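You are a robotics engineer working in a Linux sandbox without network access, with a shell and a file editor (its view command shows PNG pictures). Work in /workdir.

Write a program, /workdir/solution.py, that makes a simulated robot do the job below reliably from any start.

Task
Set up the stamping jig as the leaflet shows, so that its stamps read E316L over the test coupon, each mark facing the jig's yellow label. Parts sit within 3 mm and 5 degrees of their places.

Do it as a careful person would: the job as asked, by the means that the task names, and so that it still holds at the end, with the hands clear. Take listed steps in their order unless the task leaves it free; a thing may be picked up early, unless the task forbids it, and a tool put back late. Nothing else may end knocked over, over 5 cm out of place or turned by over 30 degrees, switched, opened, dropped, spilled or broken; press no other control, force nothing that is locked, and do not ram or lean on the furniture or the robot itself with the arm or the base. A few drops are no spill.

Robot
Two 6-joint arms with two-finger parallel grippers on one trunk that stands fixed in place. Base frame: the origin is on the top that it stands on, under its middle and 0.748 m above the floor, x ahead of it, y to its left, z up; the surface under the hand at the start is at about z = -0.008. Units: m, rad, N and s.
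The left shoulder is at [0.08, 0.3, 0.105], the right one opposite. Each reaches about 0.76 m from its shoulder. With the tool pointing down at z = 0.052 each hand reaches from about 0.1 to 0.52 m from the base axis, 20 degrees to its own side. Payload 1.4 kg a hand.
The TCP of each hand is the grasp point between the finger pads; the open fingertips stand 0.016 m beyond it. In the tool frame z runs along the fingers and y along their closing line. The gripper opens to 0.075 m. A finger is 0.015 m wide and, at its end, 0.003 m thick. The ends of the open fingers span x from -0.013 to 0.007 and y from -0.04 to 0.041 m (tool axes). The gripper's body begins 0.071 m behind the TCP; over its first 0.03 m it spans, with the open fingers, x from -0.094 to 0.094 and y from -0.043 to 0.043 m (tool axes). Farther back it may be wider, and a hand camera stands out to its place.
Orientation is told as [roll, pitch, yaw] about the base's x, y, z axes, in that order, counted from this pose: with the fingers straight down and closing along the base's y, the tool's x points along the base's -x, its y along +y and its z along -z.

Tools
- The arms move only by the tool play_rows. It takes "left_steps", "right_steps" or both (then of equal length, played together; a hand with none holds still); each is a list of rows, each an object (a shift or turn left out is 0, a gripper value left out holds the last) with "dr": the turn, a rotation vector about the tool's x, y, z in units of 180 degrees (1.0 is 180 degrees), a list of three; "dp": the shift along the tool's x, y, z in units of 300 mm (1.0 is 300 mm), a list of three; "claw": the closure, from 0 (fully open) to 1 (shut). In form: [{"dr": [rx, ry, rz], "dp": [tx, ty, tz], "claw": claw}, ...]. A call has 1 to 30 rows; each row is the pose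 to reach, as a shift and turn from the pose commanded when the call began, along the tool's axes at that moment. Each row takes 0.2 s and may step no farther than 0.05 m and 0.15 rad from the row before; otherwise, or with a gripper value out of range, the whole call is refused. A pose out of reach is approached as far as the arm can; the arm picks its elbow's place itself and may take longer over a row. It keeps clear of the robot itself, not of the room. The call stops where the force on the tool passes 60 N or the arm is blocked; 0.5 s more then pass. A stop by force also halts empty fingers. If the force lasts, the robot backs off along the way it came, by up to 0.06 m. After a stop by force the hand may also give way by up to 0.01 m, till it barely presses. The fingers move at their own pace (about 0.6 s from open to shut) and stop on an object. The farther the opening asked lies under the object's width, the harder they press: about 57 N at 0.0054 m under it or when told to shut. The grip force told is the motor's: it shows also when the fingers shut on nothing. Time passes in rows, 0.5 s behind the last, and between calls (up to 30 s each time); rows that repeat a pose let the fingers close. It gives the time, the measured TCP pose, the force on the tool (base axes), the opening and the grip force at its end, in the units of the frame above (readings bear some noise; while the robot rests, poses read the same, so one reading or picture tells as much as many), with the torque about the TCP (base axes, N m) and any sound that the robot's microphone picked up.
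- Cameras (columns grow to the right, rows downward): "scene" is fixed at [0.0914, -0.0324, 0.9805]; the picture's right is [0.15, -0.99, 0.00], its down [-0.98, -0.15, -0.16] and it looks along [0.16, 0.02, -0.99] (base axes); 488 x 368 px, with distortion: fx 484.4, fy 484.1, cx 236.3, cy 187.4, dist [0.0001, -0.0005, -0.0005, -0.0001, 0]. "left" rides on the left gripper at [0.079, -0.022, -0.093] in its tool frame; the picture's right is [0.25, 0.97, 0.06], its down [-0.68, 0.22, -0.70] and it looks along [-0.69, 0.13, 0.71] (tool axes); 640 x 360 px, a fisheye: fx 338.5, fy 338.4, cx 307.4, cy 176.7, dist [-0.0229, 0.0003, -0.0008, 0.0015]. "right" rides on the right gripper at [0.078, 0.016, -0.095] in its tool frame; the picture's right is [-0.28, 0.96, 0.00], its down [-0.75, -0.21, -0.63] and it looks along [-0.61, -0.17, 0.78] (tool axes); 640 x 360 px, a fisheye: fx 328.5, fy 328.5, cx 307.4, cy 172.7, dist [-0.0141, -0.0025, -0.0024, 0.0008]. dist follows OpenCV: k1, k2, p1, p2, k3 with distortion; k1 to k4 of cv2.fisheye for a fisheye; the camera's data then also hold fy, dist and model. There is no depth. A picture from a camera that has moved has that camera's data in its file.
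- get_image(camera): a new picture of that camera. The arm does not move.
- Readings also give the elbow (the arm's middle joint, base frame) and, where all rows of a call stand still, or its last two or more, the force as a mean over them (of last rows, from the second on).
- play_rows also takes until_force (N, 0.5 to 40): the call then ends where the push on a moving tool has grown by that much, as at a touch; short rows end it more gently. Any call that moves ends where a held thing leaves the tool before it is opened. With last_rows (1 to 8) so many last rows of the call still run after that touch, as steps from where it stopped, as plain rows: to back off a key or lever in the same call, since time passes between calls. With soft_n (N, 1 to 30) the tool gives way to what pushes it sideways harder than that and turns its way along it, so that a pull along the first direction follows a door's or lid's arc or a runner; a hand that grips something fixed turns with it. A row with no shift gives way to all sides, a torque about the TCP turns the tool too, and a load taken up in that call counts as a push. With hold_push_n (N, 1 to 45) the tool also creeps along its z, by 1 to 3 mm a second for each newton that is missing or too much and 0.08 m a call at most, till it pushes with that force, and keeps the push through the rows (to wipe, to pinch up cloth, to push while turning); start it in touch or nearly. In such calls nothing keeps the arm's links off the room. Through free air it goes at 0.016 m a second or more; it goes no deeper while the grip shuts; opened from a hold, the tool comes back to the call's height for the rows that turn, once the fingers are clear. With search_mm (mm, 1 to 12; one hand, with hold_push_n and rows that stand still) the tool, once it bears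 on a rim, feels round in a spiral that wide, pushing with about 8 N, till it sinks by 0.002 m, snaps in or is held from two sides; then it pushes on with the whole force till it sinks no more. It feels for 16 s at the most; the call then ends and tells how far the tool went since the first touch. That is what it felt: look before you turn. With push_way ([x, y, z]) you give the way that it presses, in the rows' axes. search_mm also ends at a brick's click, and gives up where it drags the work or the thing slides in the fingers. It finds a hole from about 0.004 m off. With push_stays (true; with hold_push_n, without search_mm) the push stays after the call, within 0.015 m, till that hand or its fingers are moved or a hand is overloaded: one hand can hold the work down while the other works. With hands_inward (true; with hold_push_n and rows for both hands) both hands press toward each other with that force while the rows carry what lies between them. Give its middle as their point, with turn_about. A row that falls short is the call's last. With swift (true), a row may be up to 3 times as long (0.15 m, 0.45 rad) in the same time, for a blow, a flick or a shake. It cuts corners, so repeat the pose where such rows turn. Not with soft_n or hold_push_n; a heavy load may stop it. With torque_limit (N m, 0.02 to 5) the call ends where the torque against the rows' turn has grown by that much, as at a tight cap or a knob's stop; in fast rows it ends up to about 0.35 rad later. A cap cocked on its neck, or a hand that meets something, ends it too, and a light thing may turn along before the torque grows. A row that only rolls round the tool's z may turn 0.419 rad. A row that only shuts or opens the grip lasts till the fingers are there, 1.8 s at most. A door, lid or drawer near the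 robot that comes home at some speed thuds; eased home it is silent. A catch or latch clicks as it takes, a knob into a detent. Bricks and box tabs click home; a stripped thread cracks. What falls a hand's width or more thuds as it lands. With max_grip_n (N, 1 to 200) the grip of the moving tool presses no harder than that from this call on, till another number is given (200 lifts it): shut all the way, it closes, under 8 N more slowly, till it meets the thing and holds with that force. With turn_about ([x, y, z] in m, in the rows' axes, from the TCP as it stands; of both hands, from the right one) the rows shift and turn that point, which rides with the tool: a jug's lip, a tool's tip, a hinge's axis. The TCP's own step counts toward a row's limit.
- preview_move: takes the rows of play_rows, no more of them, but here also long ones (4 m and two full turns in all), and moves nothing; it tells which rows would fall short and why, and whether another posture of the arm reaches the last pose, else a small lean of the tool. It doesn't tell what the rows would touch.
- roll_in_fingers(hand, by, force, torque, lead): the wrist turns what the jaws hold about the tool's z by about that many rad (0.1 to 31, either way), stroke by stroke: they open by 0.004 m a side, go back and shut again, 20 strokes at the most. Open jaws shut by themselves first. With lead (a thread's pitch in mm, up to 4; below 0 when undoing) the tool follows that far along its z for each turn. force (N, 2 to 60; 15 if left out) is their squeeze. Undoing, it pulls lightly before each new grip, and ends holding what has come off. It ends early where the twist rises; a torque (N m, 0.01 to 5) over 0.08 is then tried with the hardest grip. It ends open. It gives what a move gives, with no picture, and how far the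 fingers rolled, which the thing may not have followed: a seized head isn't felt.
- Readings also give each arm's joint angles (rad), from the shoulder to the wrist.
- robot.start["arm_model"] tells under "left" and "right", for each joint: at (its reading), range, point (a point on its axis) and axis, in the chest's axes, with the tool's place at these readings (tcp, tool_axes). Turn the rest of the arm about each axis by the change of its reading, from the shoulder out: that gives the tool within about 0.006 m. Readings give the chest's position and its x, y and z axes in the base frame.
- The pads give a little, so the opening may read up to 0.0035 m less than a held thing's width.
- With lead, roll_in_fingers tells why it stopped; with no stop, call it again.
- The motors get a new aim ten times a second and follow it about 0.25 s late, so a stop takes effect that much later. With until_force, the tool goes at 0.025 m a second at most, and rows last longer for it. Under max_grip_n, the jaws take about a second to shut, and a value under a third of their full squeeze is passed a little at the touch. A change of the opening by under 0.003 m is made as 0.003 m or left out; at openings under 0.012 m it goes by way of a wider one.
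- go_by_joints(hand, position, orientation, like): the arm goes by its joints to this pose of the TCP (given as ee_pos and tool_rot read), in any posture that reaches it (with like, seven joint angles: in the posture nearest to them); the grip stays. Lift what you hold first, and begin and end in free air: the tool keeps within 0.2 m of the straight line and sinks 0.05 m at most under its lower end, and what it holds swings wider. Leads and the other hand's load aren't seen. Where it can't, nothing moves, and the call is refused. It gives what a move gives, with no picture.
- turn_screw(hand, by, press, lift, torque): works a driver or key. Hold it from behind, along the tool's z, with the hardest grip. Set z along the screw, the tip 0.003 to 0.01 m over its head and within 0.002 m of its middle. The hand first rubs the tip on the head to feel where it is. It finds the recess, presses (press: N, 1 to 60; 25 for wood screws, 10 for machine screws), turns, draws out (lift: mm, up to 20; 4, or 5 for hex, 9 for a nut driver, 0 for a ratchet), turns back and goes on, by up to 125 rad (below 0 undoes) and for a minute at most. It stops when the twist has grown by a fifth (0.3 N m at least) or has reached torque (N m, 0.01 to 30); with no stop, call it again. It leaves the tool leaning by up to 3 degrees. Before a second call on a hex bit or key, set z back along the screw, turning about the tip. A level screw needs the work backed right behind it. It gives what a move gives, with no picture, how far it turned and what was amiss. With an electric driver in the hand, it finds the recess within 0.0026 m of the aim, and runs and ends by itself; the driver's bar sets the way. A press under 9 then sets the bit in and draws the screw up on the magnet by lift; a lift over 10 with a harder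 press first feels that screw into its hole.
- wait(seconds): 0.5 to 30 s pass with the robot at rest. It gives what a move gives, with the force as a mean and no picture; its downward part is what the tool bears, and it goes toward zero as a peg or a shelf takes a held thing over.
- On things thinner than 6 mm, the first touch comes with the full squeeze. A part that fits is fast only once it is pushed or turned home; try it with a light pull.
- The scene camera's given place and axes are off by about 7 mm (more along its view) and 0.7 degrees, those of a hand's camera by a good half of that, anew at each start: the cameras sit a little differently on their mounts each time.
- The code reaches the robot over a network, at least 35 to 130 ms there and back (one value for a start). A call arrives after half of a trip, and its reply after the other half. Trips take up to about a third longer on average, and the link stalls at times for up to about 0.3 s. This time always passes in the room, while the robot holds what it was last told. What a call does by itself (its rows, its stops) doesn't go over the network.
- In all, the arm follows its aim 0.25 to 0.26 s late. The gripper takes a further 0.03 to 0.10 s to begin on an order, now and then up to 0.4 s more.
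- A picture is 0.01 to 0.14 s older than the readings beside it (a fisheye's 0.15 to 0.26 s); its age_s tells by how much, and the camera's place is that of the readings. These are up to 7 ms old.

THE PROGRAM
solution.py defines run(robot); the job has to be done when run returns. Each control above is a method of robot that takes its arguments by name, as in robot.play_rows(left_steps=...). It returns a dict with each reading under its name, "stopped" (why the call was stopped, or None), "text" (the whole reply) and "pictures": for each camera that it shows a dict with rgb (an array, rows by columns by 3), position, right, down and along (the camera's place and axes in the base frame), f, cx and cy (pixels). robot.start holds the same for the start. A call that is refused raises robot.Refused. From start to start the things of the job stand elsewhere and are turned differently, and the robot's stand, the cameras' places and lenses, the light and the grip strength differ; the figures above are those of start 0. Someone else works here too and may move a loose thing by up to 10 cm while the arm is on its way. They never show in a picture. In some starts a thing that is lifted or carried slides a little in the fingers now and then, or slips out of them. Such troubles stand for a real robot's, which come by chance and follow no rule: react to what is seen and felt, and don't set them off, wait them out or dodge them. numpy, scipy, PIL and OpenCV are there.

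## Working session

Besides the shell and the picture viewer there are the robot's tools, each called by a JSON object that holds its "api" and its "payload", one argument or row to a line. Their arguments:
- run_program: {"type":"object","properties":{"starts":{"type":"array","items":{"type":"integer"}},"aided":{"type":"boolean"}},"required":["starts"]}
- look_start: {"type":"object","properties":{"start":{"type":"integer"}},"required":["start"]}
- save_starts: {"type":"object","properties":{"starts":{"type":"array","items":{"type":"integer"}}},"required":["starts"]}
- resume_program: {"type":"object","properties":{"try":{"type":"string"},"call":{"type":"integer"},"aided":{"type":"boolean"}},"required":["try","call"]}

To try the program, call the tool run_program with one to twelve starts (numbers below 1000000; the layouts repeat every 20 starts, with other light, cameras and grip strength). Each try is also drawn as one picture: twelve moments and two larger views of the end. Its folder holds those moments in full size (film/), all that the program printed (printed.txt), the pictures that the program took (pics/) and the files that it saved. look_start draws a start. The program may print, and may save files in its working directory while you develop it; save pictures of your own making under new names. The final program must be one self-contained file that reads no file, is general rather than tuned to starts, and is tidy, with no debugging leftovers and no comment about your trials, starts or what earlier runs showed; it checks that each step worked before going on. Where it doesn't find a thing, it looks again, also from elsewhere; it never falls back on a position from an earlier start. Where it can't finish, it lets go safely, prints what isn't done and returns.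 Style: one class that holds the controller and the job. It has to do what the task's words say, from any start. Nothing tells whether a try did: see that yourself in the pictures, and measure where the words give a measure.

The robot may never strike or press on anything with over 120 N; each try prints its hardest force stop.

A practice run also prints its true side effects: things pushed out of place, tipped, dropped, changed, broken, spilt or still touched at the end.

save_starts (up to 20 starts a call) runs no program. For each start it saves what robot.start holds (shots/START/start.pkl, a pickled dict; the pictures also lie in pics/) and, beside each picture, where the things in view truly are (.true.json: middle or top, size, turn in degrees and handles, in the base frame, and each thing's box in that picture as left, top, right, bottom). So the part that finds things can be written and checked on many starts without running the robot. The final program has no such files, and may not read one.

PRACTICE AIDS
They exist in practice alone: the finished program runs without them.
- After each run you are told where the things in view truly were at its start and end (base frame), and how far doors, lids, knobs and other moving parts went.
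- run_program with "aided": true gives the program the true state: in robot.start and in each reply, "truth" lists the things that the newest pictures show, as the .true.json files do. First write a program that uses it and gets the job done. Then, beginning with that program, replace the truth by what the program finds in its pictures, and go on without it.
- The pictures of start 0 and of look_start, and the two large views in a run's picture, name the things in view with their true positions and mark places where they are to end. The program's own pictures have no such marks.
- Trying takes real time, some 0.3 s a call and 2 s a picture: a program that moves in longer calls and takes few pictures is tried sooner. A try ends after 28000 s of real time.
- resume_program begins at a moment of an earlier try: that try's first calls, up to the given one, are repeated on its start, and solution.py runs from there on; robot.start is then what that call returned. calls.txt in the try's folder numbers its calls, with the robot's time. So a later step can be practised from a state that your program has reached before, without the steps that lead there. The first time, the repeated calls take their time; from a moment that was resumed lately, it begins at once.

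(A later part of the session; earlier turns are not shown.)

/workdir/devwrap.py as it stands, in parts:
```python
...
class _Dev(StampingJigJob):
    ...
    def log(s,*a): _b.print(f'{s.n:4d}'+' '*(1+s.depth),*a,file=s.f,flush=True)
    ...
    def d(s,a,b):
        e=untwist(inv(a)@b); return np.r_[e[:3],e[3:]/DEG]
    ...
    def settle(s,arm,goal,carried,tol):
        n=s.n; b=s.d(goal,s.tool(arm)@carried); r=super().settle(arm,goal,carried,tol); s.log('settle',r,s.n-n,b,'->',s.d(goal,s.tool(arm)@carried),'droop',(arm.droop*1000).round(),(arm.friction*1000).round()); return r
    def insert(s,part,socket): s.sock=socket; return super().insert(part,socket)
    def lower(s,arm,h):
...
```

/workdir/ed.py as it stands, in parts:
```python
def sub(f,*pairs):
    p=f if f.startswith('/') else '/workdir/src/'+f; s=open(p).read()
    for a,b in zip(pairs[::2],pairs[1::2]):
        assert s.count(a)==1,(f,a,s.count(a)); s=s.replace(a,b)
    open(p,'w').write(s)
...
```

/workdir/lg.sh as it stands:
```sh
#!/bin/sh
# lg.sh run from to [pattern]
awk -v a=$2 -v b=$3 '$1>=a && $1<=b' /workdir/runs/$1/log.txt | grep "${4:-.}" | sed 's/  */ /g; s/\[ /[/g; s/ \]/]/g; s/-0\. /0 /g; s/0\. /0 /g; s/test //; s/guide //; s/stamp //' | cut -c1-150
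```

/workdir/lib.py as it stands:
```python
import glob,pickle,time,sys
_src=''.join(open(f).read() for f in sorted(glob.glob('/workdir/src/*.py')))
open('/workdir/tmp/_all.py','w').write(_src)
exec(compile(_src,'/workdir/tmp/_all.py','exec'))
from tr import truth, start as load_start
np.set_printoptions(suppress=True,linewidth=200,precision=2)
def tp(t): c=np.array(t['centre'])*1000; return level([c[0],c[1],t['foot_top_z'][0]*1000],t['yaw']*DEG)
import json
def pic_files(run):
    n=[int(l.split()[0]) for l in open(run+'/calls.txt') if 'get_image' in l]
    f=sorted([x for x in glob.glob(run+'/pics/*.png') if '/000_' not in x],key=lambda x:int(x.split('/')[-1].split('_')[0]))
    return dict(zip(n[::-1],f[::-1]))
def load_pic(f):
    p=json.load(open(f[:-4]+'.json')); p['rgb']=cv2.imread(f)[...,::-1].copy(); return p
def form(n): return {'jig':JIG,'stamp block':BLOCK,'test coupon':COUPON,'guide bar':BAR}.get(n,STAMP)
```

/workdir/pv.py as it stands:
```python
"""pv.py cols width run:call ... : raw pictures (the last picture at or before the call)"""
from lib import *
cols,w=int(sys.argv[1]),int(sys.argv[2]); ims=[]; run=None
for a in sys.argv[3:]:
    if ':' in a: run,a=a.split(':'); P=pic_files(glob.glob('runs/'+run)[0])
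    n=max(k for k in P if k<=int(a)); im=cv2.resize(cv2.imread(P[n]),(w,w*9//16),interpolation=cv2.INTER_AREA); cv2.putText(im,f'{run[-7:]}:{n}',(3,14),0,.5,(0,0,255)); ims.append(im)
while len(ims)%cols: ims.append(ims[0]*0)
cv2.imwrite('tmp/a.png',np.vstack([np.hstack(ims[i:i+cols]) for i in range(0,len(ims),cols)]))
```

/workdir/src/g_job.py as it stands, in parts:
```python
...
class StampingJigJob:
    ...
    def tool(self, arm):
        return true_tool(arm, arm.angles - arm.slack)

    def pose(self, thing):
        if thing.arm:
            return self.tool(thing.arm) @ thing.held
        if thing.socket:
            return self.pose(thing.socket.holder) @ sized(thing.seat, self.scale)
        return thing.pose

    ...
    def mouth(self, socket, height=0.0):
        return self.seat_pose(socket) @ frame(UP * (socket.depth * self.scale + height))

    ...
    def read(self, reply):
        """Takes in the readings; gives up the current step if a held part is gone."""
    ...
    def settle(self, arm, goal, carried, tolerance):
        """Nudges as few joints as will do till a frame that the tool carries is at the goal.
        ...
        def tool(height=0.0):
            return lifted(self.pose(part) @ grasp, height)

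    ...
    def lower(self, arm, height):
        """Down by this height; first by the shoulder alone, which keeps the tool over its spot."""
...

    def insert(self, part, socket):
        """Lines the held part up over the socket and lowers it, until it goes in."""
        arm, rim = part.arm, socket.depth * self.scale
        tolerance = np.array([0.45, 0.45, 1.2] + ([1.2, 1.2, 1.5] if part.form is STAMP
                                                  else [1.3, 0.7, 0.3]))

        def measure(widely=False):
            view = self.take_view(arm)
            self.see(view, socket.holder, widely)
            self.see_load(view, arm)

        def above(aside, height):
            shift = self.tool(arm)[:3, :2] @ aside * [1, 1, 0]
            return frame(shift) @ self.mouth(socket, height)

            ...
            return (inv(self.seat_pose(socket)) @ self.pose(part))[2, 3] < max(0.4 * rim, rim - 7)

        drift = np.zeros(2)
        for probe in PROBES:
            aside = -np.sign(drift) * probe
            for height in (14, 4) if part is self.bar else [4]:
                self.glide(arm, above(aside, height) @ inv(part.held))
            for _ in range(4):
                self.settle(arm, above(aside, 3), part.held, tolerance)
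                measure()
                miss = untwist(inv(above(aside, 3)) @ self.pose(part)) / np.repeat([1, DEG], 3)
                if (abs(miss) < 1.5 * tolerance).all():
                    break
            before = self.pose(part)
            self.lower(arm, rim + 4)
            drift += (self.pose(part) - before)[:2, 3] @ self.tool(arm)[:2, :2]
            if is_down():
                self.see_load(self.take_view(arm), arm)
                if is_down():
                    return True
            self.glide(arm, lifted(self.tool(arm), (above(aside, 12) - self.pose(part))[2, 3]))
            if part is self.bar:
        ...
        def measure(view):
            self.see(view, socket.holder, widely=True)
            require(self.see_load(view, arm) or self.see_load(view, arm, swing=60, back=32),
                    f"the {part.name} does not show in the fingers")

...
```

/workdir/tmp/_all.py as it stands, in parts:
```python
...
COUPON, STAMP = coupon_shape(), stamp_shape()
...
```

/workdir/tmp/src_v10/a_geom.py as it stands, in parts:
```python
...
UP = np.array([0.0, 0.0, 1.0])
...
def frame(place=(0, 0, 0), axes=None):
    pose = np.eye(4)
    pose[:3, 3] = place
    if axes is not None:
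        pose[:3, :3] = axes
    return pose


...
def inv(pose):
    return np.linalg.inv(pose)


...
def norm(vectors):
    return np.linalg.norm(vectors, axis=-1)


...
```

```bash
cd /workdir && cat src/f_arm.py; sed -n 682,932p src/g_job.py
```

```text
# ---------------------------------------------------------------- the arms
# Six joints move: base, shoulder, elbow, wrist pitch, wrist yaw and roll.

JOINTS = [0, 1, 3, 4, 5, 6]
WIDE_OPEN = 75.0
SQUARE_POSTURE = np.array([0, 0, QUARTER, QUARTER, QUARTER, 0])
FRICTION = np.array([4.5, 8.0, 7.0, 5.0, 7.0, 6.0]) / 1000   # how far a joint trails its aim
SCATTER = np.array([2.0, 2.5, 2.0, 1.5, 1.5, 2.0]) / 1000    # by how much it misses a small step
BACKLASH = np.array([0.2, 0.05, 0.03, 0.02, 0.04, 0.1]) * DEG
USUAL_OFFSETS = np.array([1.5, 1.5, 2, 2, 2, 4.5]) * DEG     # by how much a reading may be off
LINK_LOADS = np.array([30.6, 18.5, 13.7]) / 1000             # N m for each mm that a link leans
GIVE = np.array([0.07, 0.22, 0.4]) * DEG                     # unmeasured bend for each N m


def link_moves(screws, turns):
    """How each link moves when the joints turn by so much; the turns may be stacked."""
    moves = [np.eye(4)]
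    for screw, angle in zip(screws, np.moveaxis(turns, -1, 0)[..., None, None]):
        moves.append(moves[-1] @ (np.eye(4) + np.sin(angle) * screw
                                  + (1 - np.cos(angle)) * screw @ screw))
    return np.array(moves[1:])


def make_arm(start, hand):
    """An arm's model, restated for the posture in which its links are square to each other.

    Its mishaps are tool poses at which a step failed; barred ones are not to be tried again.
    """
    model = start["arm_model"][hand]
    at, limits, points, axes = (np.array(model[key])[JOINTS]
                                for key in ("at", "range", "point", "axis"))
    points, axes = points * 1000, axes / norm(axes)[:, None]
    screws = np.zeros((6, 4, 4))
    screws[:, :3, :3] = np.cross(np.eye(3), axes[:, None])
    screws[:, :3, 3] = np.cross(points, axes)
    moves = told_pose(start["chest position"], start["chest axes"]) @ link_moves(
        screws, SQUARE_POSTURE - at)
    limits[2, 0] = max(limits[2, 0], 0.6)   # never stretch the elbow right out
    return Record(hand=hand, limits=limits, screws=moves @ screws @ inv(moves),
                  points=np.array([apply(*pair) for pair in zip(moves, points)]),
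                  signs=np.sign(np.einsum("jab,jb->j", moves[:, :3, :3], axes)),
                  home=moves[-1] @ told_pose(model["tcp"], model["tool_axes"]),
                  angles=at, aim=at, aim_known=False, offsets=np.zeros(6), slack=np.zeros(6),
                  friction=FRICTION, lead=np.zeros(6), droop=np.zeros(6), parked=False,
                  lens=start["pictures"][hand], mount=None, opening=WIDE_OPEN, load=None,
                  mishaps=[], barred=[])


def read_tool(arm, angles):
    """The tool's pose as the robot reckons it from these angles."""
    return link_moves(arm.screws, np.asarray(angles) - SQUARE_POSTURE)[-1] @ arm.home


def rows_to(arm, aims, claw=None):
    """The rows that take the arm from its last command through these joint aims."""
    steps = untwist(inv(read_tool(arm, arm.aim)) @ read_tool(arm, aims))
    return [{"dp": (step[:3] / 300).tolist(), "dr": (step[3:] / math.pi).tolist(),
             **({} if claw is None else {"claw": claw})} for step in steps]


def sag(arm, angles):
    pitches = np.cumsum((angles - SQUARE_POSTURE)[..., 1:4], -1)
    spans = np.diff(arm.points[[1, 2, 3, 5]], axis=0)
    leans = spans[:, 0] * np.cos(pitches) + spans[:, 2] * np.sin(pitches)
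    return (leans * LINK_LOADS) @ np.tril(np.ones((3, 3))) * GIVE @ np.eye(6)[1:4]


def true_tool(arm, angles):
    return read_tool(arm, angles + arm.offsets + sag(arm, angles))


def angles_for(arm, tool):
    """The readings at which the tool truly has this pose; past the limits if out of reach."""
    base, shoulder, elbow, wrist, yaw_point, roll_point = arm.points
    crossing = np.r_[roll_point[:2], yaw_point[2]]
    move = tool @ inv(arm.home)
    target = apply(move, crossing) - base
    bearing = math.atan2(target[1], target[0])
    rest = turn([0, 0, -bearing]) @ move[:3, :3]
    pitch, yaw = math.atan2(rest[0, 2], rest[2, 2]), -math.asin(np.clip(rest[1, 2], -1, 1))
    reach = (turn([0, 0, -bearing]) @ target + base - shoulder
             + turn([0, pitch, 0]) @ (wrist - crossing))[::2]
    upper, fore = norm((elbow - shoulder)[::2]), norm((wrist - elbow)[::2])
    bend = math.acos(np.clip((reach @ reach - upper ** 2 - fore ** 2) / (2 * upper * fore), -1, 1))
    lift = math.atan2(*reach) - math.atan2(fore * math.sin(bend), upper + fore * math.cos(bend))
    bend -= math.atan2(*(wrist - elbow)[::2])
    turns = [bearing, lift, bend, pitch - lift - bend, yaw, math.atan2(rest[1, 0], rest[1, 1])]
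    angles = SQUARE_POSTURE + arm.signs * turns - arm.offsets
    return angles - sag(arm, angles - sag(arm, angles))


def leeway(arm, angles):
    """How far the nearest joint is from its limit."""
    return np.minimum(angles - arm.limits[:, 0], arm.limits[:, 1] - angles).min()


def calibrate(arms, sightings, table, scale):
    """Sets the arms' joint offsets from sightings of level things; gives table height and scale.

    Sightings with the same key show one thing at one place.
    """
    keys = list(dict.fromkeys(s.key for s in sightings))
    latest = {s.key: [*s.pose[:2, 3], yaw_of(s.pose)] for s in sightings}
    arm_noise = inv(spread(0.6, 0.2))
    groups = []
    for number, arm in enumerate(arms):
        rows = [(s.angles + sag(arm, s.angles), keys.index(s.key), s.seen,
                 np.linalg.cholesky(inv(inv(s.firmness) + arm_noise)))
                for s in sightings if s.arm is arm]
        if rows:
            groups.append((number, arm, *map(np.array, zip(*rows))))

    def misfits(values):
        offsets, (height, size), places = values[:12].reshape(2, 6), values[12:14], values[14:]
        poses = np.array([level((x, y, height), yaw) for x, y, yaw in places.reshape(-1, 3)])
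        parts = [offsets / USUAL_OFFSETS, height / 8, (size - 1) / 0.05]
        for number, arm, angles, which, seen, weights in groups:
            cameras = read_tool(arm, angles + offsets[number]) @ arm.mount
            errors = untwist(inv(cameras @ sized(seen, size)) @ poses[which])
            errors = np.einsum("na,nab->nb", errors, weights)
            parts.append(errors / (1 + norm(errors)[:, None] ** 2 / 16) ** 0.25)
        return np.concatenate([np.ravel(part) for part in parts])

    start = np.concatenate([arm.offsets for arm in arms] + [[table, scale]] + list(latest.values()))
    values = least_squares(misfits, start, x_scale="jac", ftol=1e-4, max_nfev=25).x
    for arm, offsets in zip(arms, values[:12].reshape(2, 6)):
        arm.offsets = offsets
    return values[12], values[13]


        return False

    def survey(self, arm, thing, swings=(-70, 0, 70)):
        """Looks at the jig or the block from several sides, which calibrates the arm."""
        for view in self.look_around(arm, self.top_of(thing), swings):
            fit = self.recognise(view, thing)
            if not fit:
                continue
            thing.moves += not is_near(thing.pose, fit.pose, 30, 14)
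            seen = sized(fit.seen, 1 / self.scale)
            self.sightings.append(Record(key=(thing.name, thing.moves), arm=arm, pose=fit.pose,
                                         angles=arm.angles - arm.slack, seen=seen,
                                         firmness=fit.firmness))
            self.table, self.scale = calibrate(self.arms, self.sightings, self.table, self.scale)
            view.camera = self.tool(arm) @ arm.mount
            thing.pose = view.camera @ sized(seen, self.scale)
            for stamp in self.family(thing)[1:]:
                self.read_stamp(view, stamp)

    def identify_stamps(self):
        """Names the stamps by their marks, of which each occurs once; False if in doubt."""
        scores = np.array([stamp.evidence.max(1) for stamp in self.stamps])
        marks = linear_sum_assignment(-scores)[1]
        signs = [list(MARKS)[mark] for mark in marks]
        if any(sign in TEXT and row[mark] <= max(0, 0.9 * row.max())
               for sign, mark, row in zip(signs, marks, scores)):
            return False
        for stamp, mark, sign in zip(self.stamps, marks, signs):
            stamp.name, stamp.mark = f"stamp {sign}", mark
            stamp.goal = self.holes[TEXT.index(sign)] if sign in TEXT else None
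        return True

    # ------------------------------------------------------------ planning

    def grasps(self, part):
        """Poses of the tool in the part's frame."""
        quarters, depths = (range(4), (9, 17, 25)) if part.form is STAMP else ((0, 2), (10,))
        ahead = 16 if part.form is COUPON else 0   # off the middle, so the camera sees both ends
        for quarter, depth, tilt in grid(quarters, depths, np.arange(-25, 26, 5) * DEG):
            height = max(part.size[2] * self.scale - depth, 9.5 + 6 * abs(math.sin(tilt)))
            yield (level(UP * height, quarter * QUARTER) @ DOWN
                   @ frame((ahead, 0, 0), turn([0, tilt, 0])) @ frame(-PAD))

    def width(self, part, grasp):
        """The part's width between the pads."""
        return part.size[2 if abs(grasp[2, 1]) > 0.7 else 1] * self.scale

    def bite(self, part, grasp):
        """How far the pads reach down a part's sides, which is how far it may slide in them."""
        return np.clip(part.size[2] * self.scale - apply(grasp, PAD)[2], 8, 25)

    def cross_grasps(self, part):
        """Further poses of the tool, for a part that has fallen: along it, and from its sides."""
        if part.form is not STAMP:
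            return [frame((along, 0, 0)) @ self.rolled(part, roll) @ grasp
                    for along, roll, grasp in grid((-40, 0, 40), (-QUARTER, 0, QUARTER),
                                                   self.grasps(part))]
        tilts = np.outer((-1, 1), (60, 75, 90, 105, 120)).ravel() * DEG
        return [level(UP * height * self.scale, quarter * QUARTER) @ DOWN
                @ frame(axes=turn([0, tilt, 0])) @ frame(-PAD - UP * (3 + 6 * abs(math.cos(tilt))))
                for quarter, height, tilt in grid(range(4), range(12, 69, 14), tilts)]

    def goal_quarters(self, part):
        """The quarter turns in which the part is right; none for a stamp that is unread."""
        if part.form is not STAMP:
            return [0, 2]
        return [-part.evidence[part.mark].argmax() % 4] if part.evidence.any() else []

    def touches(self, points, tool, opening, margin):
        faces = hand_solids(opening, margin) @ inv(tool)
        return (faces[..., :3] @ points.T < -faces[..., 3:]).all(1).any()

    def free_opening(self, width, tool, points):
        """The widest useful opening at which the fingers are clear of other things."""
        return width + next((extra for extra in (26, 12)
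                             if not self.touches(points, tool, width + extra, 2)), 4)

    def obstacles(self, part):
        return outline(self.surroundings([part]))

    def strain(self, arm, part, grasp, pose, points, short=0.0):
        """How awkward it is to hold the part at this pose and to lift it out; inf if it can't be.

        Only the very fingertips may meet a neighbour, when they are less than short above the pose.
        """
        tool, width, bite = pose @ grasp, self.width(part, grasp), self.bite(part, grasp)
        lean = norm(tool[:3, 2] + UP)
        if lean > 0.9 or apply(tool, HAND_TIPS[1:])[:, 2].min() < self.table + 10:
            return math.inf
        tight = self.touches(points, tool, width, 0.8)
        if tight and (bite > 10 or self.touches(points, tool, width, -2.5)
                      or self.touches(points, lifted(tool, short), width, 0.8)):
            return math.inf
        room = min(self.freedom(arm, lifted(tool, height)) for height in (0, 34))
        mishaps = sum(is_near(tool, mishap, 20, 12) for mishap in arm.mishaps)
        if room < 0.05 or mishaps > 1:
            return math.inf
        foot = corners(-part.size / 2, part.size / 2)[::2] * [self.scale, self.scale, 0]
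        pixels = project(arm.lens, apply(inv(grasp @ arm.mount), foot))
        return ((lean / 0.3) ** 2 + 0.15 / room + tight + (25 - bite) / 7 + 1.5 * mishaps
                + 6 / (self.free_opening(width, tool, points) - width)
                + (not in_picture(arm.lens, pixels, 15).all()))

    def holds(self, part, grasps, points):
        """The ways to take the part where it is."""
        holds = [Record(cost=self.strain(arm, part, grasp, self.pose(part), points),
                        arm=arm, grasp=grasp, socket=None) for grasp in grasps for arm in self.arms]
        return [hold for hold in holds if hold.cost < math.inf]

    def rests(self, part):
        """The free sockets and quarter turns in which a stamp can be left standing."""
        return [Record(cost=2 * (socket.holder is self.bar), socket=socket, quarter=quarter)
                for socket in self.free_sockets(part) for quarter in range(4) if part.form is STAMP]

    def cheapest(self, part, holds, stops, points):
        """A list of the best move with one of the holds to one of the stops, if there is one."""
        moves = [Record(cost=hold.cost + stop.cost + self.strain(
            hold.arm, part, hold.grasp, self.seat_pose(stop.socket, stop.quarter), points, short=8),
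            arm=hold.arm, grasp=hold.grasp, socket=stop.socket, quarter=stop.quarter)
            for hold in holds for stop in stops]
        return sorted((move for move in moves if move.cost < math.inf), key=lambda m: m.cost)[:1]

    def moves_to(self, part, stops, points):
        """For each arm and grasp, the best move to one of the stops."""
        return [move for arm in self.arms for grasp in self.grasps(part) for move in
                self.cheapest(part, [Record(cost=0, arm=arm, grasp=grasp)], stops, points)]

    def plan(self, part, to_rest=False):
        """The next move of a part toward its goal; of an unread stamp, to any rest.

        A stamp that no grasp takes to its goal goes there by way of rests.
        """
        points, quarters = self.obstacles(part), self.goal_quarters(part)
        if part.arm:   # a hold that is nearly the one that was planned counts as that one
            holds = [Record(cost=0, arm=part.arm, grasp=grasp)
                     for grasp in (inv(part.held), *self.grasps(part))
                     if is_near(grasp, inv(part.held), 3.5, 4)]
        else:
            holds = self.holds(part, self.grasps(part), points)
        if to_rest or not quarters or not holds:
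            return next(iter(self.cheapest(part, holds, self.rests(part), points)), None)
        stops = [Record(cost=0, socket=socket, quarter=quarter) for quarter in quarters
                 for socket in self.free_sockets(part) if socket is part.goal]
        for _ in range(3):
            for move in self.cheapest(part, holds, stops, points):
                return move
            onward = self.moves_to(part, stops, points)
            stops = [move for rest in self.rests(part)
                     for move in self.cheapest(part, onward, [rest], points)]
        return None

    def plan_rescue(self, part):
        """The best hold on a fallen part; if need be askew, which turns it as the fingers shut."""
        def is_astride(hold):
            tool = part.pose @ hold.grasp
            opening = self.free_opening(self.width(part, hold.grasp), tool, points)
            return not self.touches(outline(part.form) * self.scale, hold.grasp, opening, 1.5)

        if part.arm or part.socket:
            return None
        points, upward = self.obstacles(part), part.pose[2, :3]
        lengthwise = np.eye(3)[part.size.argmax()]
        for skew in np.array([0 * upward, 20 * upward, 20 * lengthwise, 38 * upward]) * DEG:
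            grasps = [about(apply(grasp, PAD), side * skew) @ grasp
                      for grasp in self.cross_grasps(part) for side in (-1, 1)]
            if holds := list(filter(is_astride, self.holds(part, grasps, points))):
                return min(holds, key=lambda hold: hold.cost + drawback(part, hold.grasp))
        return None

    def meetings(self, giver, taker, grasp, cost):
        """The places at which the other hand can take a held stamp with this grasp."""
        held = inv(giver.load.held)
        parts = apply(held, hand_corners(AJAR))
        points = np.linspace(parts[:, :, None], parts[:, None], 7).reshape(-1, 3)
        down, across = (held + grasp)[:3, 2], (held - grasp)[:3, 2] * taker.points[0, 1]
        if norm(down) < 0.7 or self.touches(points, grasp, AJAR, 8):
            return
        down, across = down / norm(down), across / norm(across)
        pair = frame(axes=[np.cross(down, across), across, -down]) @ frame(-40 * UP)
        sight = (grasp @ taker.mount)[:3, 3] - 40 * UP
        cost += 8 * max(0, 0.6 - norm(sight[:2]) / norm(sight))   # end-on, depth is hard to tell
        for ahead, lean, yaw in itertools.product((280, 350), (0, 25), range(-45, 46, 15)):
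            pose = (level((ahead, 0, self.table + CEILING + 80), yaw * DEG)
                    @ frame(axes=turn([0, -lean * DEG, 0])) @ pair)
            room = min(self.freedom(arm, pose @ tool @ frame(-back * UP))
                       for arm, tool in ((giver, held), (taker, grasp)) for back in (0, 70))
            if room > 0.15 and self.keeps_back(pose @ held) and self.keeps_back(pose @ grasp):
                yield Record(merit=-cost - 0.5 / room, pose=pose, grasp=grasp)

    def plan_meeting(self, giver, taker):
        """How the other hand takes a stamp: by its head if it can then set it down, else across."""
        stamp = giver.load
        moves = self.moves_to(stamp, self.rests(stamp), self.obstacles(stamp))
        by_head = (meeting for move in moves if move.arm is taker
                   for meeting in self.meetings(giver, taker, move.grasp, move.cost / 2))
        across = (meeting for grasp in self.cross_grasps(stamp)
                  for meeting in self.meetings(giver, taker, grasp, drawback(stamp, grasp)))
        return best_of(by_head) or best_of(across)

    def choose_move(self, part):
        """The best next move on which the arm keeps clear of the robot itself."""
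        while move := self.plan(part) or self.plan_rescue(part):
            pose = self.seat_pose(move.socket, move.quarter) if part.arm else self.pose(part)
            move.tool = pose @ move.grasp
            if self.has_free_way(move.arm, move.tool):
                break
            move.arm.barred.append(move.tool)
        return move

    def turn_in_row(self, part):
        """Lowest for the part to see to next; stamps go in so that none hides the next hole."""
        if part.arm or not self.root(part).found:
            return -math.inf if part.arm else -200
        move = self.plan(part) or self.plan_rescue(part)
        if not move or move.socket is not part.goal:
            return -100 if move else math.inf
        tool = level((0, 0, 0), move.quarter * QUARTER) @ move.grasp
        return tool[0, 0] * part.goal.seat[0, 3]

    # ------------------------------------------------------------ handling

    def has_width(self, arm, part, grasp):
        return abs(arm.opening + 1 - self.width(part, grasp)) < 3

    def load(self, arm, part, pose):
        """Notes that the fingers have shut on a part, which squares and centres it between them."""
        held = inv(self.tool(arm)) @ pose
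        side = max(np.vstack([held[:3, :3].T, -held[:3, :3].T]), key=lambda normal: normal[1])
        axis = np.cross(side, [0, 1, 0])
        held = about(PAD, axis / np.sinc(math.asin(norm(axis)) / math.pi)) @ held
        held[1, 3] = 0
        arm.load, part.arm, part.held, part.found = part, arm, held, True

    def unload(self, arm):
        arm.load.arm = arm.load = None
        arm.droop = np.zeros(6)

    def let_go(self, arm, back=0):
        """Opens the fingers, draws them back by so much, and lifts them clear."""
        part, tool = arm.load, self.tool(arm)
        opening = self.free_opening(self.width(part, inv(part.held)), tool, self.obstacles(part))
        self.unload(arm)
        self.grip(arm, max(opening, arm.opening + 4))
        path = self.line(arm, tool, tool @ frame(-back * UP)) if back else [arm.angles]
        self.follow(arm, path[:-1] + self.climb(arm, path[-1], 45), pace=0.05)
        self.grip(arm, WIDE_OPEN)

    def straddle(self, arm, part, grasp):
        """Brings the fingers down beside a part; closer beside it if they land on something."""
        tool = self.pose(part) @ grasp
        for _ in range(2):
```

```bash
cd /workdir && sed -n '91,140p' devwrap.py | cut -c1-200; ./lg.sh 034_start109 256 397 'settle\|PRINT\|plan\|LOWER'; ./lg.sh 034_start103 275 329 'settle\|PRINT\|plan\|LOWER';  ./lg.sh 034_start104 214 265 'settle\|PRINT\|plan\|LOWER'; ls runs/034_start109
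```

```text
        finally: s.depth-=1
    if hasattr(StampingJigJob,name): setattr(_Dev,name,m)
for _n in('pick','put','locate','check_seat','put_back','find_stamp','hand_over','take_over','inspect'): _wrap(_n)
def _main(j): j.run()
def _hook(j,robot,k,kw): return getattr(robot,k)(**kw)
def run(robot):
    global print
    j=_Dev(robot)
    def print(*a): j.log('!!PRINT',*a)
    try: _main(j)
    except Exception as e: j.log(_tb.format_exc()); _b.print('CRASH',repr(e))
    finally: j.finish_log()
 284 !!PRINT Trying again: something is in the way of the left hand.
 284 plan L ('left', 7.1, 'hole 1', 0, 'tilt', -15, 'k', 1) 0.8
 312 !!PRINT Trying again: something is in the way of the left hand.
 312 plan L ('left', 8.7, 'hole 1', 0, 'tilt', -15, 'k', 1) 0.8
 341 !!PRINT Trying again: something is in the way of the left hand.
 341 plan L ('left', 7.8, 'hole 0', 0, 'tilt', -18, 'k', 1) 0.8
 369 settle None 20 [1.2 0.3 5.6 0.4 0 0.2] -> [-0.6 0.4 4.5 -0.5 -1. -0.] droop [-2. 19. 5. -13. 5. -5.] [5. 16. 11. 10 14. 8.]
 375 !!PRINT Trying again: something is in the way of the left hand.
 375 plan L ('left', 8.7, 'hole 0', 0, 'tilt', -15, 'k', 1) 0.9
 387 settle None 4 [-1.9 -3. 1.4 0 0.4 0.] -> [0.1 -0.1 -0.4 0.7 -0.1 -0.5] droop [0 8. -5. -9. -1. -3.] [5. 16. 11. 10 14. 8.]
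 389 LOWER in L [-0.1 -0.2 23.1 1.8 0.2 -0.5] -> [0.7 -2. 4. 1.5 0.2 -0.4] F 4.5
 394 plan L ('right', 2.5, 'hole 4', 0, 'tilt', 5, 'k', 0) 0.2
 288 !!PRINT Trying again: something is in the way of the right hand.
 288 plan 3 ('right', 4.7, 'hole 1', 0, 'tilt', -25, 'k', 2) 0.0
 300 !!PRINT Trying again: something is in the way of the right hand.
 300 plan 3 ('right', 8.6, 'slot 2', 1, 'tilt', -20, 'k', 2) 0.7
 315 settle None 5 [4.3 -5.1 2.9 -0.6 -0.6 -0.] -> [0.2 0.1 0.5 0.6 0.4 0.] droop [1. -3. -6. -6. 2. 2.] [7. 9. 7. 9. 11. 7.]
 319 settle None 3 [-0.1 1. 0 0.8 -0.4 0.1] -> [0.1 -0.2 0.2 0.6 -0.3 1.] droop [1. -3. -6. -6. 2. 1.] [7. 9. 7. 9. 10 6.]
 321 LOWER in 3 [0 -0.3 30.4 0.7 -0.3 1.1] -> [1.1 0.8 3.3 0.9 -0.5 1.2] F 1.7
 326 plan 3 ('left', 5.2, 'hole 1', 3, 'tilt', -10, 'k', -1) 0.2
 241 !!PRINT Trying again: something is in the way of the right hand.
 241 plan L ('right', 2.8, 'slot 4', 2, 'tilt', -10, 'k', 1) 0.7
 254 settle None 4 [-0.4 0.9 -0.1 0 -0.1 -0.2] -> [-0.5 0.1 -0.5 -0.1 -0.1 0.2] droop [-1. -2. -5. -4. -8. -2.] [4. 8. 7. 9. 13. 7.]
 256 LOWER in L [0.1 0.4 27.8 -0.2 -0.5 -0.] -> [0.7 -1.9 0.2 -0.6 -0.6 0.] F 2.0
 264 plan L ('right', 2.0, 'hole 4', 2, 'tilt', -5, 'k', 2) 0.2
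calls.txt
film
film.png
fits.pkl
log.txt
pics
printed.txt
solution.py
states.pkl
```

```bash
cd /workdir && ./lg.sh 034_start109 205 390 'other hand\|load\|PUT\|PICK' | cut -c1-75 | sed 's/array//; s/other hand/slid/'; echo; ./lg.sh 034_start103 260 322 'other hand\|load\|PUT\|see'| cut -c1-75| sed 's/array//; s/other hand/slid/'; echo;  ./lg.sh 034_start104 199 257 'other hand\|load\|PUT\|see'| cut -c1-75| sed 's/array//; s/other hand/slid/'; python3 pv.py 3 480 034_start109:220 228 250 034_start103:274 283 295 034_start104:213 222 254
```

```text
 205 PICK L
 220 slid (0.31, ([-0.4, 3.8, -1. , 3.1, 0.2, -0.1]), array([31.
 220 load [0.2, 0.31] [0.3 -0.2 1. 0.2 3.1 0.] foot [3.9 -0.4 -0.] open 10.
 221 PUT L hole 4
 225 slid (0.3, ([-0.4, 1.1, -5.1, 1.2, 0.4, 0.2]), array([9. , 
 225 load [0.26, 0.3] [0 0 -0.2 0 -0.3 -0.1] foot [-0.3 0 -0.1] open 10.8
 228 slid (0.27, ([-1. , 4.3, -6.3, 4.3, 0.9, -0.1]), array([11.
 228 load [0.25, 0.27] [0.1 0 0 -0.1 0.1 -0.] foot [0.2 0.1 -0.] open 10.8
 250 slid (0.27, ([0.3, -0.2, 0.1, 0.1, -0.1, -0.1]), array([26.
 250 load [0.27, 0.27] [0.1 -0.1 0 0.1 0 0.] foot [0.1 -0.2 -0.] open 10.8
 256 PUT L hole 4
 260 slid (0.33, ([0.3, -0.5, 1.3, 0.9, -0.1, 0.3]), array([23.7
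 260 load [0.3, 0.33] [0.2 0 -0.5 0.1 -0.3 -0.2] foot [-0.2 -0.2 -0.4] open
 263 slid (0.27, ([0 , -0.2, 0.2, 0.4, 0 , 0.]), array([34. , 20
 263 load [0.27, 0.27] [0.3 0.1 0 0 -0.2 -0.] foot [0.1 0.1 0.] open 10.8
 285 PUT L hole 1
 288 slid (0.32, ([0.4, 0.1, 0.2, 0.1, -0.2, 0.1]), array([23.7,
 288 load [0.31, 0.32] [-0.1 -0.1 -0.1 0.2 0 -0.1] foot [-0.1 -0.3 -0.1] op
 291 slid (0.32, ([0.4, -0.9, 1.1, 0.4, -0.1, -0.2]), array([29.
 291 load [0.3, 0.32] [0.4 0 -0.5 0.2 0 0.1] foot [0.3 -0.2 -0.4] open 10.8
 313 PUT L hole 1
 317 slid (0.34, ([-0.6, 1.6, -6.1, 0.7, 0.4, 0.2]), array([7.1,
 317 load [0.31, 0.34] [-0.1 -0.1 0.2 -0.1 0 -0.1] foot [-0.2 0.1 0.2] open
 320 slid (0.29, ([-0.2, 0.9, -5. , 1.1, 0.2, -0.1]), array([8.7
 320 load [0.27, 0.29] [0.2 0 -0.1 0 0.2 -0.] foot [0.4 0 -0.1] open 10.8
 342 PUT L hole 0
 345 slid (0.31, ([-0.3, 1.5, -5.3, 1.2, 0.2, 0.1]), array([7.1,
 345 load [0.31, 0.31] [-0.2 0 -0.1 -0.1 -0.2 -0.] foot [-0.5 0.1 0.] open 
 348 slid (0.31, ([-1.4, 4.3, -6.5, 4.1, 1.2, -0.2]), array([7.7
 348 load [0.29, 0.31] [0.3 0 0.5 -0.3 -0.1 0.1] foot [0.2 0.4 0.5] open 10
 370 slid (0.3, ([-0.8, 4.2, -5.7, 4.1, 0.8, -0.2]), array([6.1,
 370 load [0.28, 0.3] [0.1 -0.1 0.1 0.1 -0.2 -0.] foot [-0.1 -0.2 0.2] open
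 376 PUT L hole 0
 379 slid (0.31, ([0.1, 0.8, -4.4, 0.8, -0.1, 0.1]), array([7.7,
 379 load [0.28, 0.31] [-0.4 0.1 -0.6 0.2 0.2 -0.1] foot [-0.2 -0.2 -0.7] o
 382 slid (0.27, ([-0.5, 2.2, -7.3, 2.2, 0.3, -0.2]), array([7.1
 382 load [0.22, 0.27] [2.7 0 6.9 -0.2 -2.2 0.3] foot [0 0.4 7.7] open 10.7
 388 slid (0.26, ([-0.3, 0.6, 0.7, 1.1, 0.4, -0.2]), array([8. ,
 388 load [0.26, 0.26] [0 -0.1 0 -0.2 -0.2 0.1] foot [-0.3 0.2 0.1] open 10
 390 slid (0.32, ([-0.1, -0.1, 0.1, 0.1, 0.2, 0.1]), array([8.3,
 390 load [0.31, 0.32] [0.1 -0.1 -0.1 -0.1 0 -0.] foot [0 0 -0.1] open 10.7

 263 see block 0.45 0.45 [-0.9 -1.4 0.4 0.5 -0.1 0.1]
 266 see block 0.37 0.37 [0.9 -0.9 1.4 0 -0.2 -0.4]
 269 see block 0.43 [1.3 1.8 0.8 -0.2 -0.2 0.4]
 274 slid (0.38, ([-0.5, -0.9, 0 , -1.3, 0.4, -0.3]), array([10.
 274 load [0.34, 0.38] [0.2 -0.1 0.2 0.3 -0.8 0.1] foot [-0.7 -0.4 0.5] ope
 275 PUT 3 hole 1
 279 see jig 0.45 0.45 [3.3 0.2 1.6 -0.6 -0.1 -0.1]
 279 slid (0.4, ([-0.2, -0.1, 0.4, 0.1, 1. , -0.2]), array([20.3
 279 load [0.39, 0.4] [0.2 0.1 -0.3 0 -0.4 0.1] foot [-0.3 0.1 -0.1] open 1
 282 see jig 0.38 0.37 [-2.6 -5.4 -4.1 0 -0.1 0.2]
 282 slid (0.51, ([0.1, 0.5, 0.3, 0.4, 0.3, -0.]), array([16.1, 
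 282 load [0.49, 0.51] [0.2 -0.1 -0.2 0.3 -0.1 -0.1] foot [0 -0.5 -0.2] ope
 289 PUT 3 hole 1
 292 see jig 0.45 0.45 [2.3 5.5 3.6 -0.1 -0.1 -0.3]
 292 slid (0.38, ([0.3, -0.4, 0.2, -0.1, -0.1, 0.5]), array([15.
 292 load [0.37, 0.38] [0.1 0.3 -0.2 -0.2 0.1 -0.2] foot [0.1 0.4 -0.2] ope
 294 see jig 0.34 0.34 [-1.4 -1.1 -1.6 0.1 0.3 0.5]
 294 slid (0.34, ([-0.1, 0.3, 0.2, 0.3, 0.3, 0.1]), array([16.3,
 294 load [0.33, 0.34] [0 0 -0.1 0.2 -0.1 -0.2] foot [-0.2 -0.3 -0.] open 1
 301 PUT 3 slot 2
 306 see block 0.47 0.47 [0 -3.4 -1.2 0.1 0 -0.3]
 306 slid (0.46, ([0.1, -0.2, -0.2, 0.2, 0.1, -0.5]), array([10.
 306 load [0.44, 0.46] [-0.2 0.2 0.3 0.2 0.1 0.2] foot [-0.1 0.1 0.2] open 
 309 see block 0.36 0.36 [-3.1 3. -2.1 0.3 0.2 0.2]
 309 slid (0.37, ([0.2, 0 , 0 , 0 , -0.3, 0.3]), array([9.8, 38.
 309 load [0.37, 0.37] [0 -0.1 0 -0.2 0 -0.1] foot [0.1 0.2 -0.] open 12.0
 316 see block 0.35 [0.5 -0.5 0.7 -0.3 0.3 -0.1]
 316 slid (0.38, ([0.5, 0.7, 0.5, -0.2, -0.5, -0.1]), array([16.
 316 load [0.36, 0.38] [0.4 -0.1 -0.6 -0.4 0 0.2] foot [0.4 0.4 -0.5] open 
 320 see block 0.35 [0.3 0 -0.1 0 0 -0.2]
 320 slid (0.41, ([0.1, -0.1, -0.2, 0.2, -0.2, -0.1]), array([12
 320 load [0.39, 0.41] [-0.1 0 0.2 0 0.1 0.1] foot [0 0.1 0.2] open 12.0
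 322 slid (0.41, ([-0.2, 2. , 0.3, 2.2, 0.1, -0.2]), array([37.7
 322 load [0.37, 0.41] [0.2 -0.1 -0.3 0.2 -0.3 0.] foot [-0.1 -0.3 -0.2] op

 203 see block 0.43 0.43 [-0.8 2.8 -0.7 0.3 0 0.2]
 206 see block 0.38 0.38 [-0.1 0 0.2 0.1 0 0.2]
 209 see block 0.32 [-0.1 -0.7 -0.1 0 0.2 -0.2]
 213 slid (0.41, ([0.3, 0.2, 1.8, 0.2, 1.1, -0.1]), array([5.4, 
 213 load [0.38, 0.41] [-0.1 0 -0.6 0.1 -0.4 0.] foot [-0.5 -0.2 -0.6] open
 214 PUT L hole 4
 218 see jig 0.47 0.47 [0.7 -2.3 0.3 0.3 0.1 -0.3]
 218 slid (0.34, ([0.1, 0 , 0.2, 0.2, -0.2, -0.1]), array([4.1, 
 218 load [0.35, 0.34] [0.1 0.1 -0.1 0.1 0.4 0.] foot [0.6 0 -0.2] open 10.
 220 see jig 0.44 0.45 [1.6 2.5 0.6 0.3 -0.2 0.2]
 220 slid (0.35, ([-0.3, -3.3, 5.8, -4. , 0.2, 0.]), array([85. 
 220 load [0.29, 0.35] [-2.3 0.1 -5.5 -0.2 4. 0.] foot [2.3 0.3 -6.3] open 
 242 PUT L slot 4
 246 see block 0.49 0.49 [-0.5 2.9 -1.1 -0.2 0.1 -0.]
 246 slid (0.42, ([-0.2, -3.2, -6.4, -2.6, 0.4, -0.1]), array([6
 246 load [0.39, 0.42] [-0.3 0.2 0 0.2 -0.1 0.1] foot [-0.4 0 0.] open 10.8
 249 see block 0.47 0.47 [-0.3 -2.7 1.5 -0.1 -0.1 -0.]
 249 slid (0.41, ([-0.2, -4.3, -7.1, -4. , -0.1, -0.2]), array([
 249 load [0.32, 0.41] [1.7 -0.4 7.2 -0.1 -4. 0.2] foot [-2.6 -0.3 7.9] ope
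 255 see block 0.48 [-0.2 0.1 -0.2 0 0.1 0.2]
 255 slid (0.41, ([0.3, 0.8, 1. , -0.7, -0.4, -0.1]), array([3.1
 255 load [0.38, 0.41] [0.3 -0.1 -0.2 -0.3 -0.1 0.1] foot [0.2 0.3 -0.2] op
 257 slid (0.32, ([0.1, 1.7, 0.1, 1.3, -0.1, 0.3]), array([3.3, 
 257 load [0.3, 0.32] [0.4 0 -0.4 0 0.5 -0.1] foot [1. 0 -0.5] open 10.8
```

View /workdir/tmp/a.png

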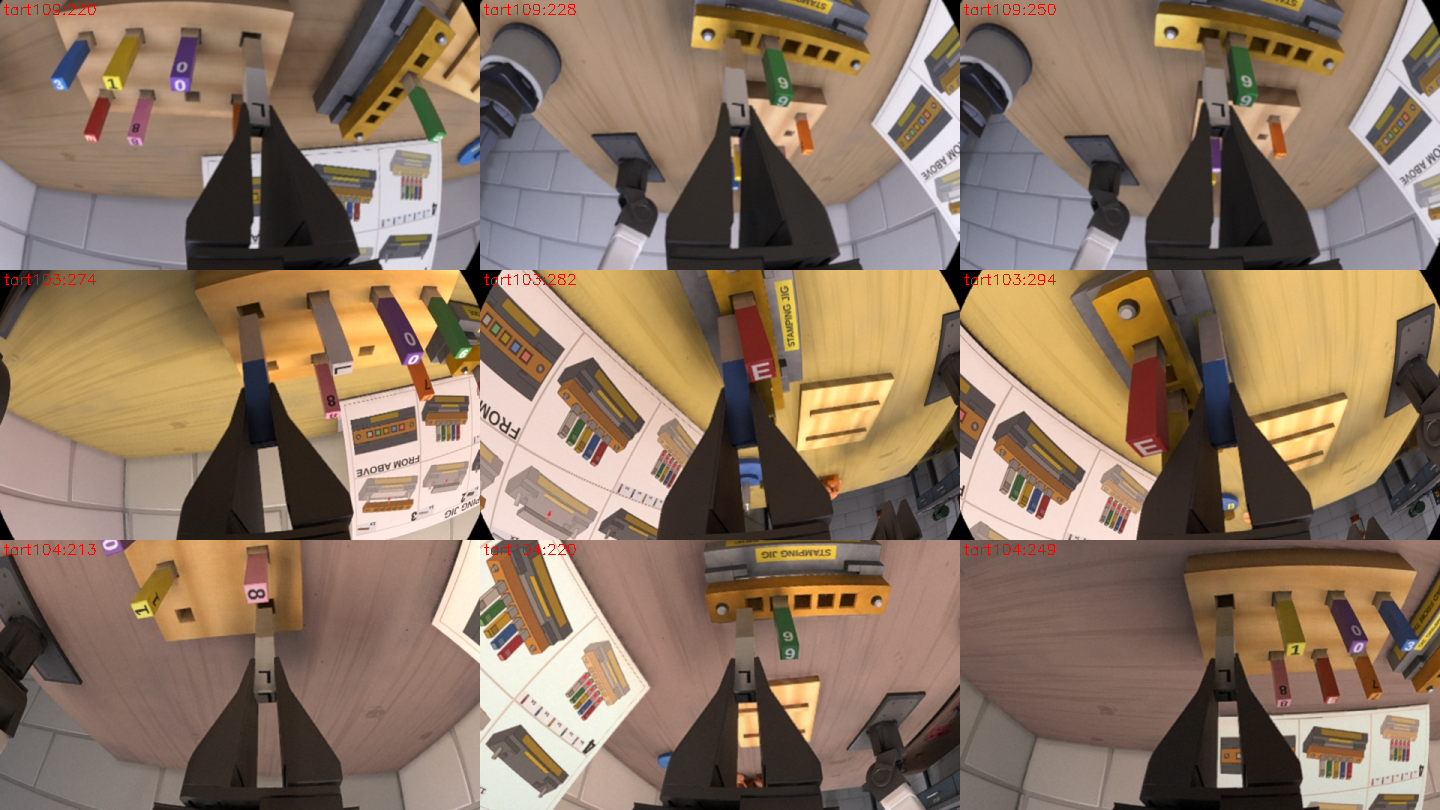

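```bash
cd /workdir && cp -r src tmp/src_v11 && PYTHONPATH=. python3 - <<'E'
from ed import *
sub('g_job.py','''    def insert(self, part, socket):
''','''    def feel_slide(self, part, socket):
        """Gives up the step if a stamp stays up over the rim: it hangs that much lower."""
        *aside, height = (inv(self.mouth(socket)) @ self.pose(part))[:3, 3]
        if part.arm and part.form is STAMP and norm(aside) < 3.5 and 5.5 < height < 14:
            part.held = part.held @ frame(-UP * height)
            raise RuntimeError(f"the {part.name} has slid in the fingers")

    def insert(self, part, socket):
''','''                self.settle(arm, above(aside, 3), part.held, tolerance)
                measure()
''','''                try:
                    self.settle(arm, above(aside, 3), part.held, tolerance)
                finally:
                    self.feel_slide(part, socket)
                measure()
''')
s=open('devwrap.py').read()
old=s[s.index("        n=s.n; b=s.d(goal,s.tool(arm)@carried); r=super().settle"):s.index("    def insert(s,part,socket)")]
s=s.replace(old,"""        n=s.n; b=s.d(goal,s.tool(arm)@carried); r='FAIL'
        try: r=super().settle(arm,goal,carried,tol)
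        finally: s.log('settle',r,s.n-n,b,'->',s.d(goal,s.tool(arm)@carried),'droop',(arm.droop*1000).round(),*(['F',s.last[arm.hand+'_contact_force'],'lag',((arm.aim-arm.angles)*1000).round(),'q',(arm.angles*100).round()] if r or s.n-n>15 else []))
""")
open('devwrap.py','w').write(s)
E
grep -n "def norm" -A3 src/a_geom.py; ./build.sh
```

```text
80:def norm(vectors):
81-    return np.linalg.norm(vectors, axis=-1)
82-
83-
```

{"api": "run_program", "payload": {
  "starts": [103,104,109],
  "aided": true
}}

```text
start 103: the program ran to its end; ended at 998 s after 477 calls; force stops 0; side effects: none; picture: runs/035_start103/film.png
truly, at the start (base frame, m): stamping jig base middle [0.336, 0.101, 0.031], turned -104.0 degrees; test coupon middle [0.255, 0.346, 0.024], turned 83.0 degrees; guide bar middle [0.317, 0.332, 0.029], turned -81.0 degrees; green stamp middle [0.231, -0.028, 0.043], turned 82.0 degrees; white stamp middle [0.218, -0.121, 0.043], turned -5.0 degrees; blue stamp middle [0.211, -0.167, 0.043], turned 172.0 degrees; yellow stamp middle [0.296, -0.084, 0.043], turned 82.0 degrees; red stamp middle [0.283, -0.177, 0.043], turned 83.0 degrees; guide board middle [0.282, 0.334, 0.008], turned -107.0 degrees; pink stamp middle [0.29, -0.131, 0.043], turned -98.0 degrees; turntable base middle [0.507, 0.461, 0.045], turned -145.0 degrees; stamp block middle [0.257, -0.102, 0.013], turned -98.0 degrees; leaflet middle [0.577, 0.091, 0.13], turned -92.0 degrees; orange stamp middle [0.303, -0.038, 0.043], turned -98.0 degrees; purple stamp middle [0.224, -0.074, 0.043], turned -98.0 degrees; blanket middle [0.388, 0.709, 0.019], its own corners [[0.306, 0.716, 0.0], [0.401, 0.642, -0.002], [0.463, 0.607, -0.002], [0.452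, 0.791, -0.002]], 18% lying open
truly, at the end (base frame, m): stamping jig base middle [0.336, 0.101, 0.031], turned -104.0 degrees; test coupon middle [0.336, 0.101, 0.031], turned -104.0 degrees; guide bar middle [0.337, 0.101, 0.048], turned -104.0 degrees; green stamp middle [0.332, 0.081, 0.078], turned -104.0 degrees; white stamp middle [0.327, 0.061, 0.078], turned -103.0 degrees; blue stamp middle [0.341, 0.121, 0.078], turned -104.0 degrees; yellow stamp middle [0.337, 0.101, 0.078], turned -104.0 degrees; red stamp middle [0.346, 0.141, 0.078], turned -103.0 degrees; guide board middle [0.282, 0.334, 0.008], turned -107.0 degrees; pink stamp middle [0.29, -0.131, 0.043], turned -98.0 degrees; stamp block middle [0.257, -0.102, 0.013], turned -98.0 degrees; turntable base middle [0.507, 0.461, 0.045], turned -145.0 degrees; purple stamp middle [0.224, -0.074, 0.043], turned -98.0 degrees; blanket middle [0.388, 0.709, 0.019], its own corners [[0.306, 0.716, 0.0], [0.401, 0.642, -0.002], [0.463, 0.607, -0.002], [0.452, 0.791, -0.002]], 18% lying open; orange stamp middle [0.302, -0.038, 0.043], turned -98.0 degrees

start 104: the program ran to its end; ended at 1211 s after 568 calls; force stops 0; side effects: none; picture: runs/035_start104/film.png
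truly, at the start (base frame, m): stamping jig base middle [0.295, -0.013, 0.024], turned 4.0 degrees; test coupon middle [0.258, 0.242, 0.019], turned 100.0 degrees; guide bar middle [0.328, 0.244, 0.024], turned -75.0 degrees; green stamp middle [0.304, -0.258, 0.035], turned 101.0 degrees; white stamp middle [0.37, -0.245, 0.035], turned -167.0 degrees; blue stamp middle [0.279, -0.131, 0.035], turned 101.0 degrees; yellow stamp middle [0.296, -0.216, 0.035], turned 101.0 degrees; red stamp middle [0.353, -0.161, 0.035], turned 101.0 degrees; pink stamp middle [0.361, -0.203, 0.035], turned -79.0 degrees; guide board middle [0.295, 0.247, 0.004], turned -82.0 degrees; stamp block middle [0.324, -0.188, 0.008], turned -79.0 degrees; purple stamp middle [0.287, -0.174, 0.035], turned -79.0 degrees; orange stamp middle [0.345, -0.118, 0.035], turned -79.0 degrees; turntable base middle [0.497, 0.478, 0.036], turned -44.0 degrees; leaflet middle [0.61, -0.033, 0.126], turned -82.0 degrees; blanket middle [0.286, 0.633, 0.015], its own corners [[0.205, 0.622, -0.004], [0.314, 0.57, -0.006], [0.381, 0.549, -0.006], [0.332, 0.727, -0.006]], 18% lying open
truly, at the end (base frame, m): stamping jig base middle [0.295, -0.013, 0.024], turned 4.0 degrees; guide bar middle [0.295, -0.013, 0.04], turned 4.0 degrees; green stamp middle [0.314, -0.011, 0.068], turned 4.0 degrees; white stamp middle [0.333, -0.01, 0.068], turned 4.0 degrees; blue stamp middle [0.276, -0.014, 0.068], turned 5.0 degrees; yellow stamp middle [0.295, -0.013, 0.068], turned 6.0 degrees; red stamp middle [0.257, -0.015, 0.068], turned 4.0 degrees; guide board middle [0.295, 0.247, 0.004], turned -82.0 degrees; purple stamp middle [0.287, -0.174, 0.035], turned -79.0 degrees; pink stamp middle [0.361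, -0.203, 0.035], turned -77.0 degrees; stamp block middle [0.324, -0.188, 0.008], turned -79.0 degrees; orange stamp middle [0.345, -0.118, 0.035], turned -79.0 degrees; turntable base middle [0.497, 0.478, 0.036], turned -44.0 degrees

start 109: the program ran to its end; ended at 829 s after 393 calls; force stops 0; side effects: none; picture: runs/035_start109/film.png
truly, at the start (base frame, m): stamping jig base middle [0.295, 0.017, 0.025], turned 169.0 degrees; test coupon middle [0.212, 0.181, 0.019], turned 80.0 degrees; guide bar middle [0.279, 0.155, 0.023], turned 83.0 degrees; green stamp middle [0.335, -0.157, 0.036], turned 83.0 degrees; white stamp middle [0.274, -0.106, 0.036], turned -100.0 degrees; blue stamp middle [0.257, -0.234, 0.036], turned 83.0 degrees; yellow stamp middle [0.263, -0.191, 0.036], turned 79.0 degrees; red stamp middle [0.324, -0.243, 0.036], turned -11.0 degrees; pink stamp middle [0.329, -0.2, 0.036], turned -97.0 degrees; stamp block middle [0.299, -0.174, 0.009], turned -97.0 degrees; orange stamp middle [0.34, -0.114, 0.036], turned -97.0 degrees; purple stamp middle [0.268, -0.149, 0.036], turned -97.0 degrees; turntable base middle [0.491, 0.458, 0.039], turned -61.0 degrees; guide board middle [0.251, 0.174, 0.004], turned -100.0 degrees; leaflet middle [0.566, 0.048, 0.127], turned -84.0 degrees; blanket middle [0.282, 0.638, 0.016], its own corners [[0.2, 0.63, -0.003], [0.307, 0.573, -0.005], [0.373, 0.549, -0.005], [0.332, 0.729, -0.005]], 18% lying open
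truly, at the end (base frame, m): stamping jig base middle [0.295, 0.017, 0.025], turned 169.0 degrees; test coupon middle [0.295, 0.018, 0.026], turned 168.0 degrees; guide bar middle [0.295, 0.018, 0.041], turned 169.0 degrees; green stamp middle [0.276, 0.022, 0.069], turned 169.0 degrees; white stamp middle [0.258, 0.025, 0.069], turned 169.0 degrees; blue stamp middle [0.314, 0.014, 0.069], turned 168.0 degrees; yellow stamp middle [0.295, 0.017, 0.069], turned 169.0 degrees; red stamp middle [0.333, 0.01, 0.069], turned 170.0 degrees; pink stamp middle [0.329, -0.2, 0.036], turned -97.0 degrees; guide board middle [0.251, 0.174, 0.004], turned -100.0 degrees; stamp block middle [0.299, -0.174, 0.009], turned -97.0 degrees; purple stamp middle [0.268, -0.149, 0.036], turned -97.0 degrees; blanket middle [0.282, 0.638, 0.016], its own corners [[0.2, 0.63, -0.003], [0.307, 0.573, -0.005], [0.373, 0.549, -0.005], [0.332, 0.729, -0.005]], 18% lying open; turntable base middle [0.491, 0.458, 0.039], turned -61.0 degrees; orange stamp middle [0.34, -0.114, 0.036], turned -97.0 degrees
```

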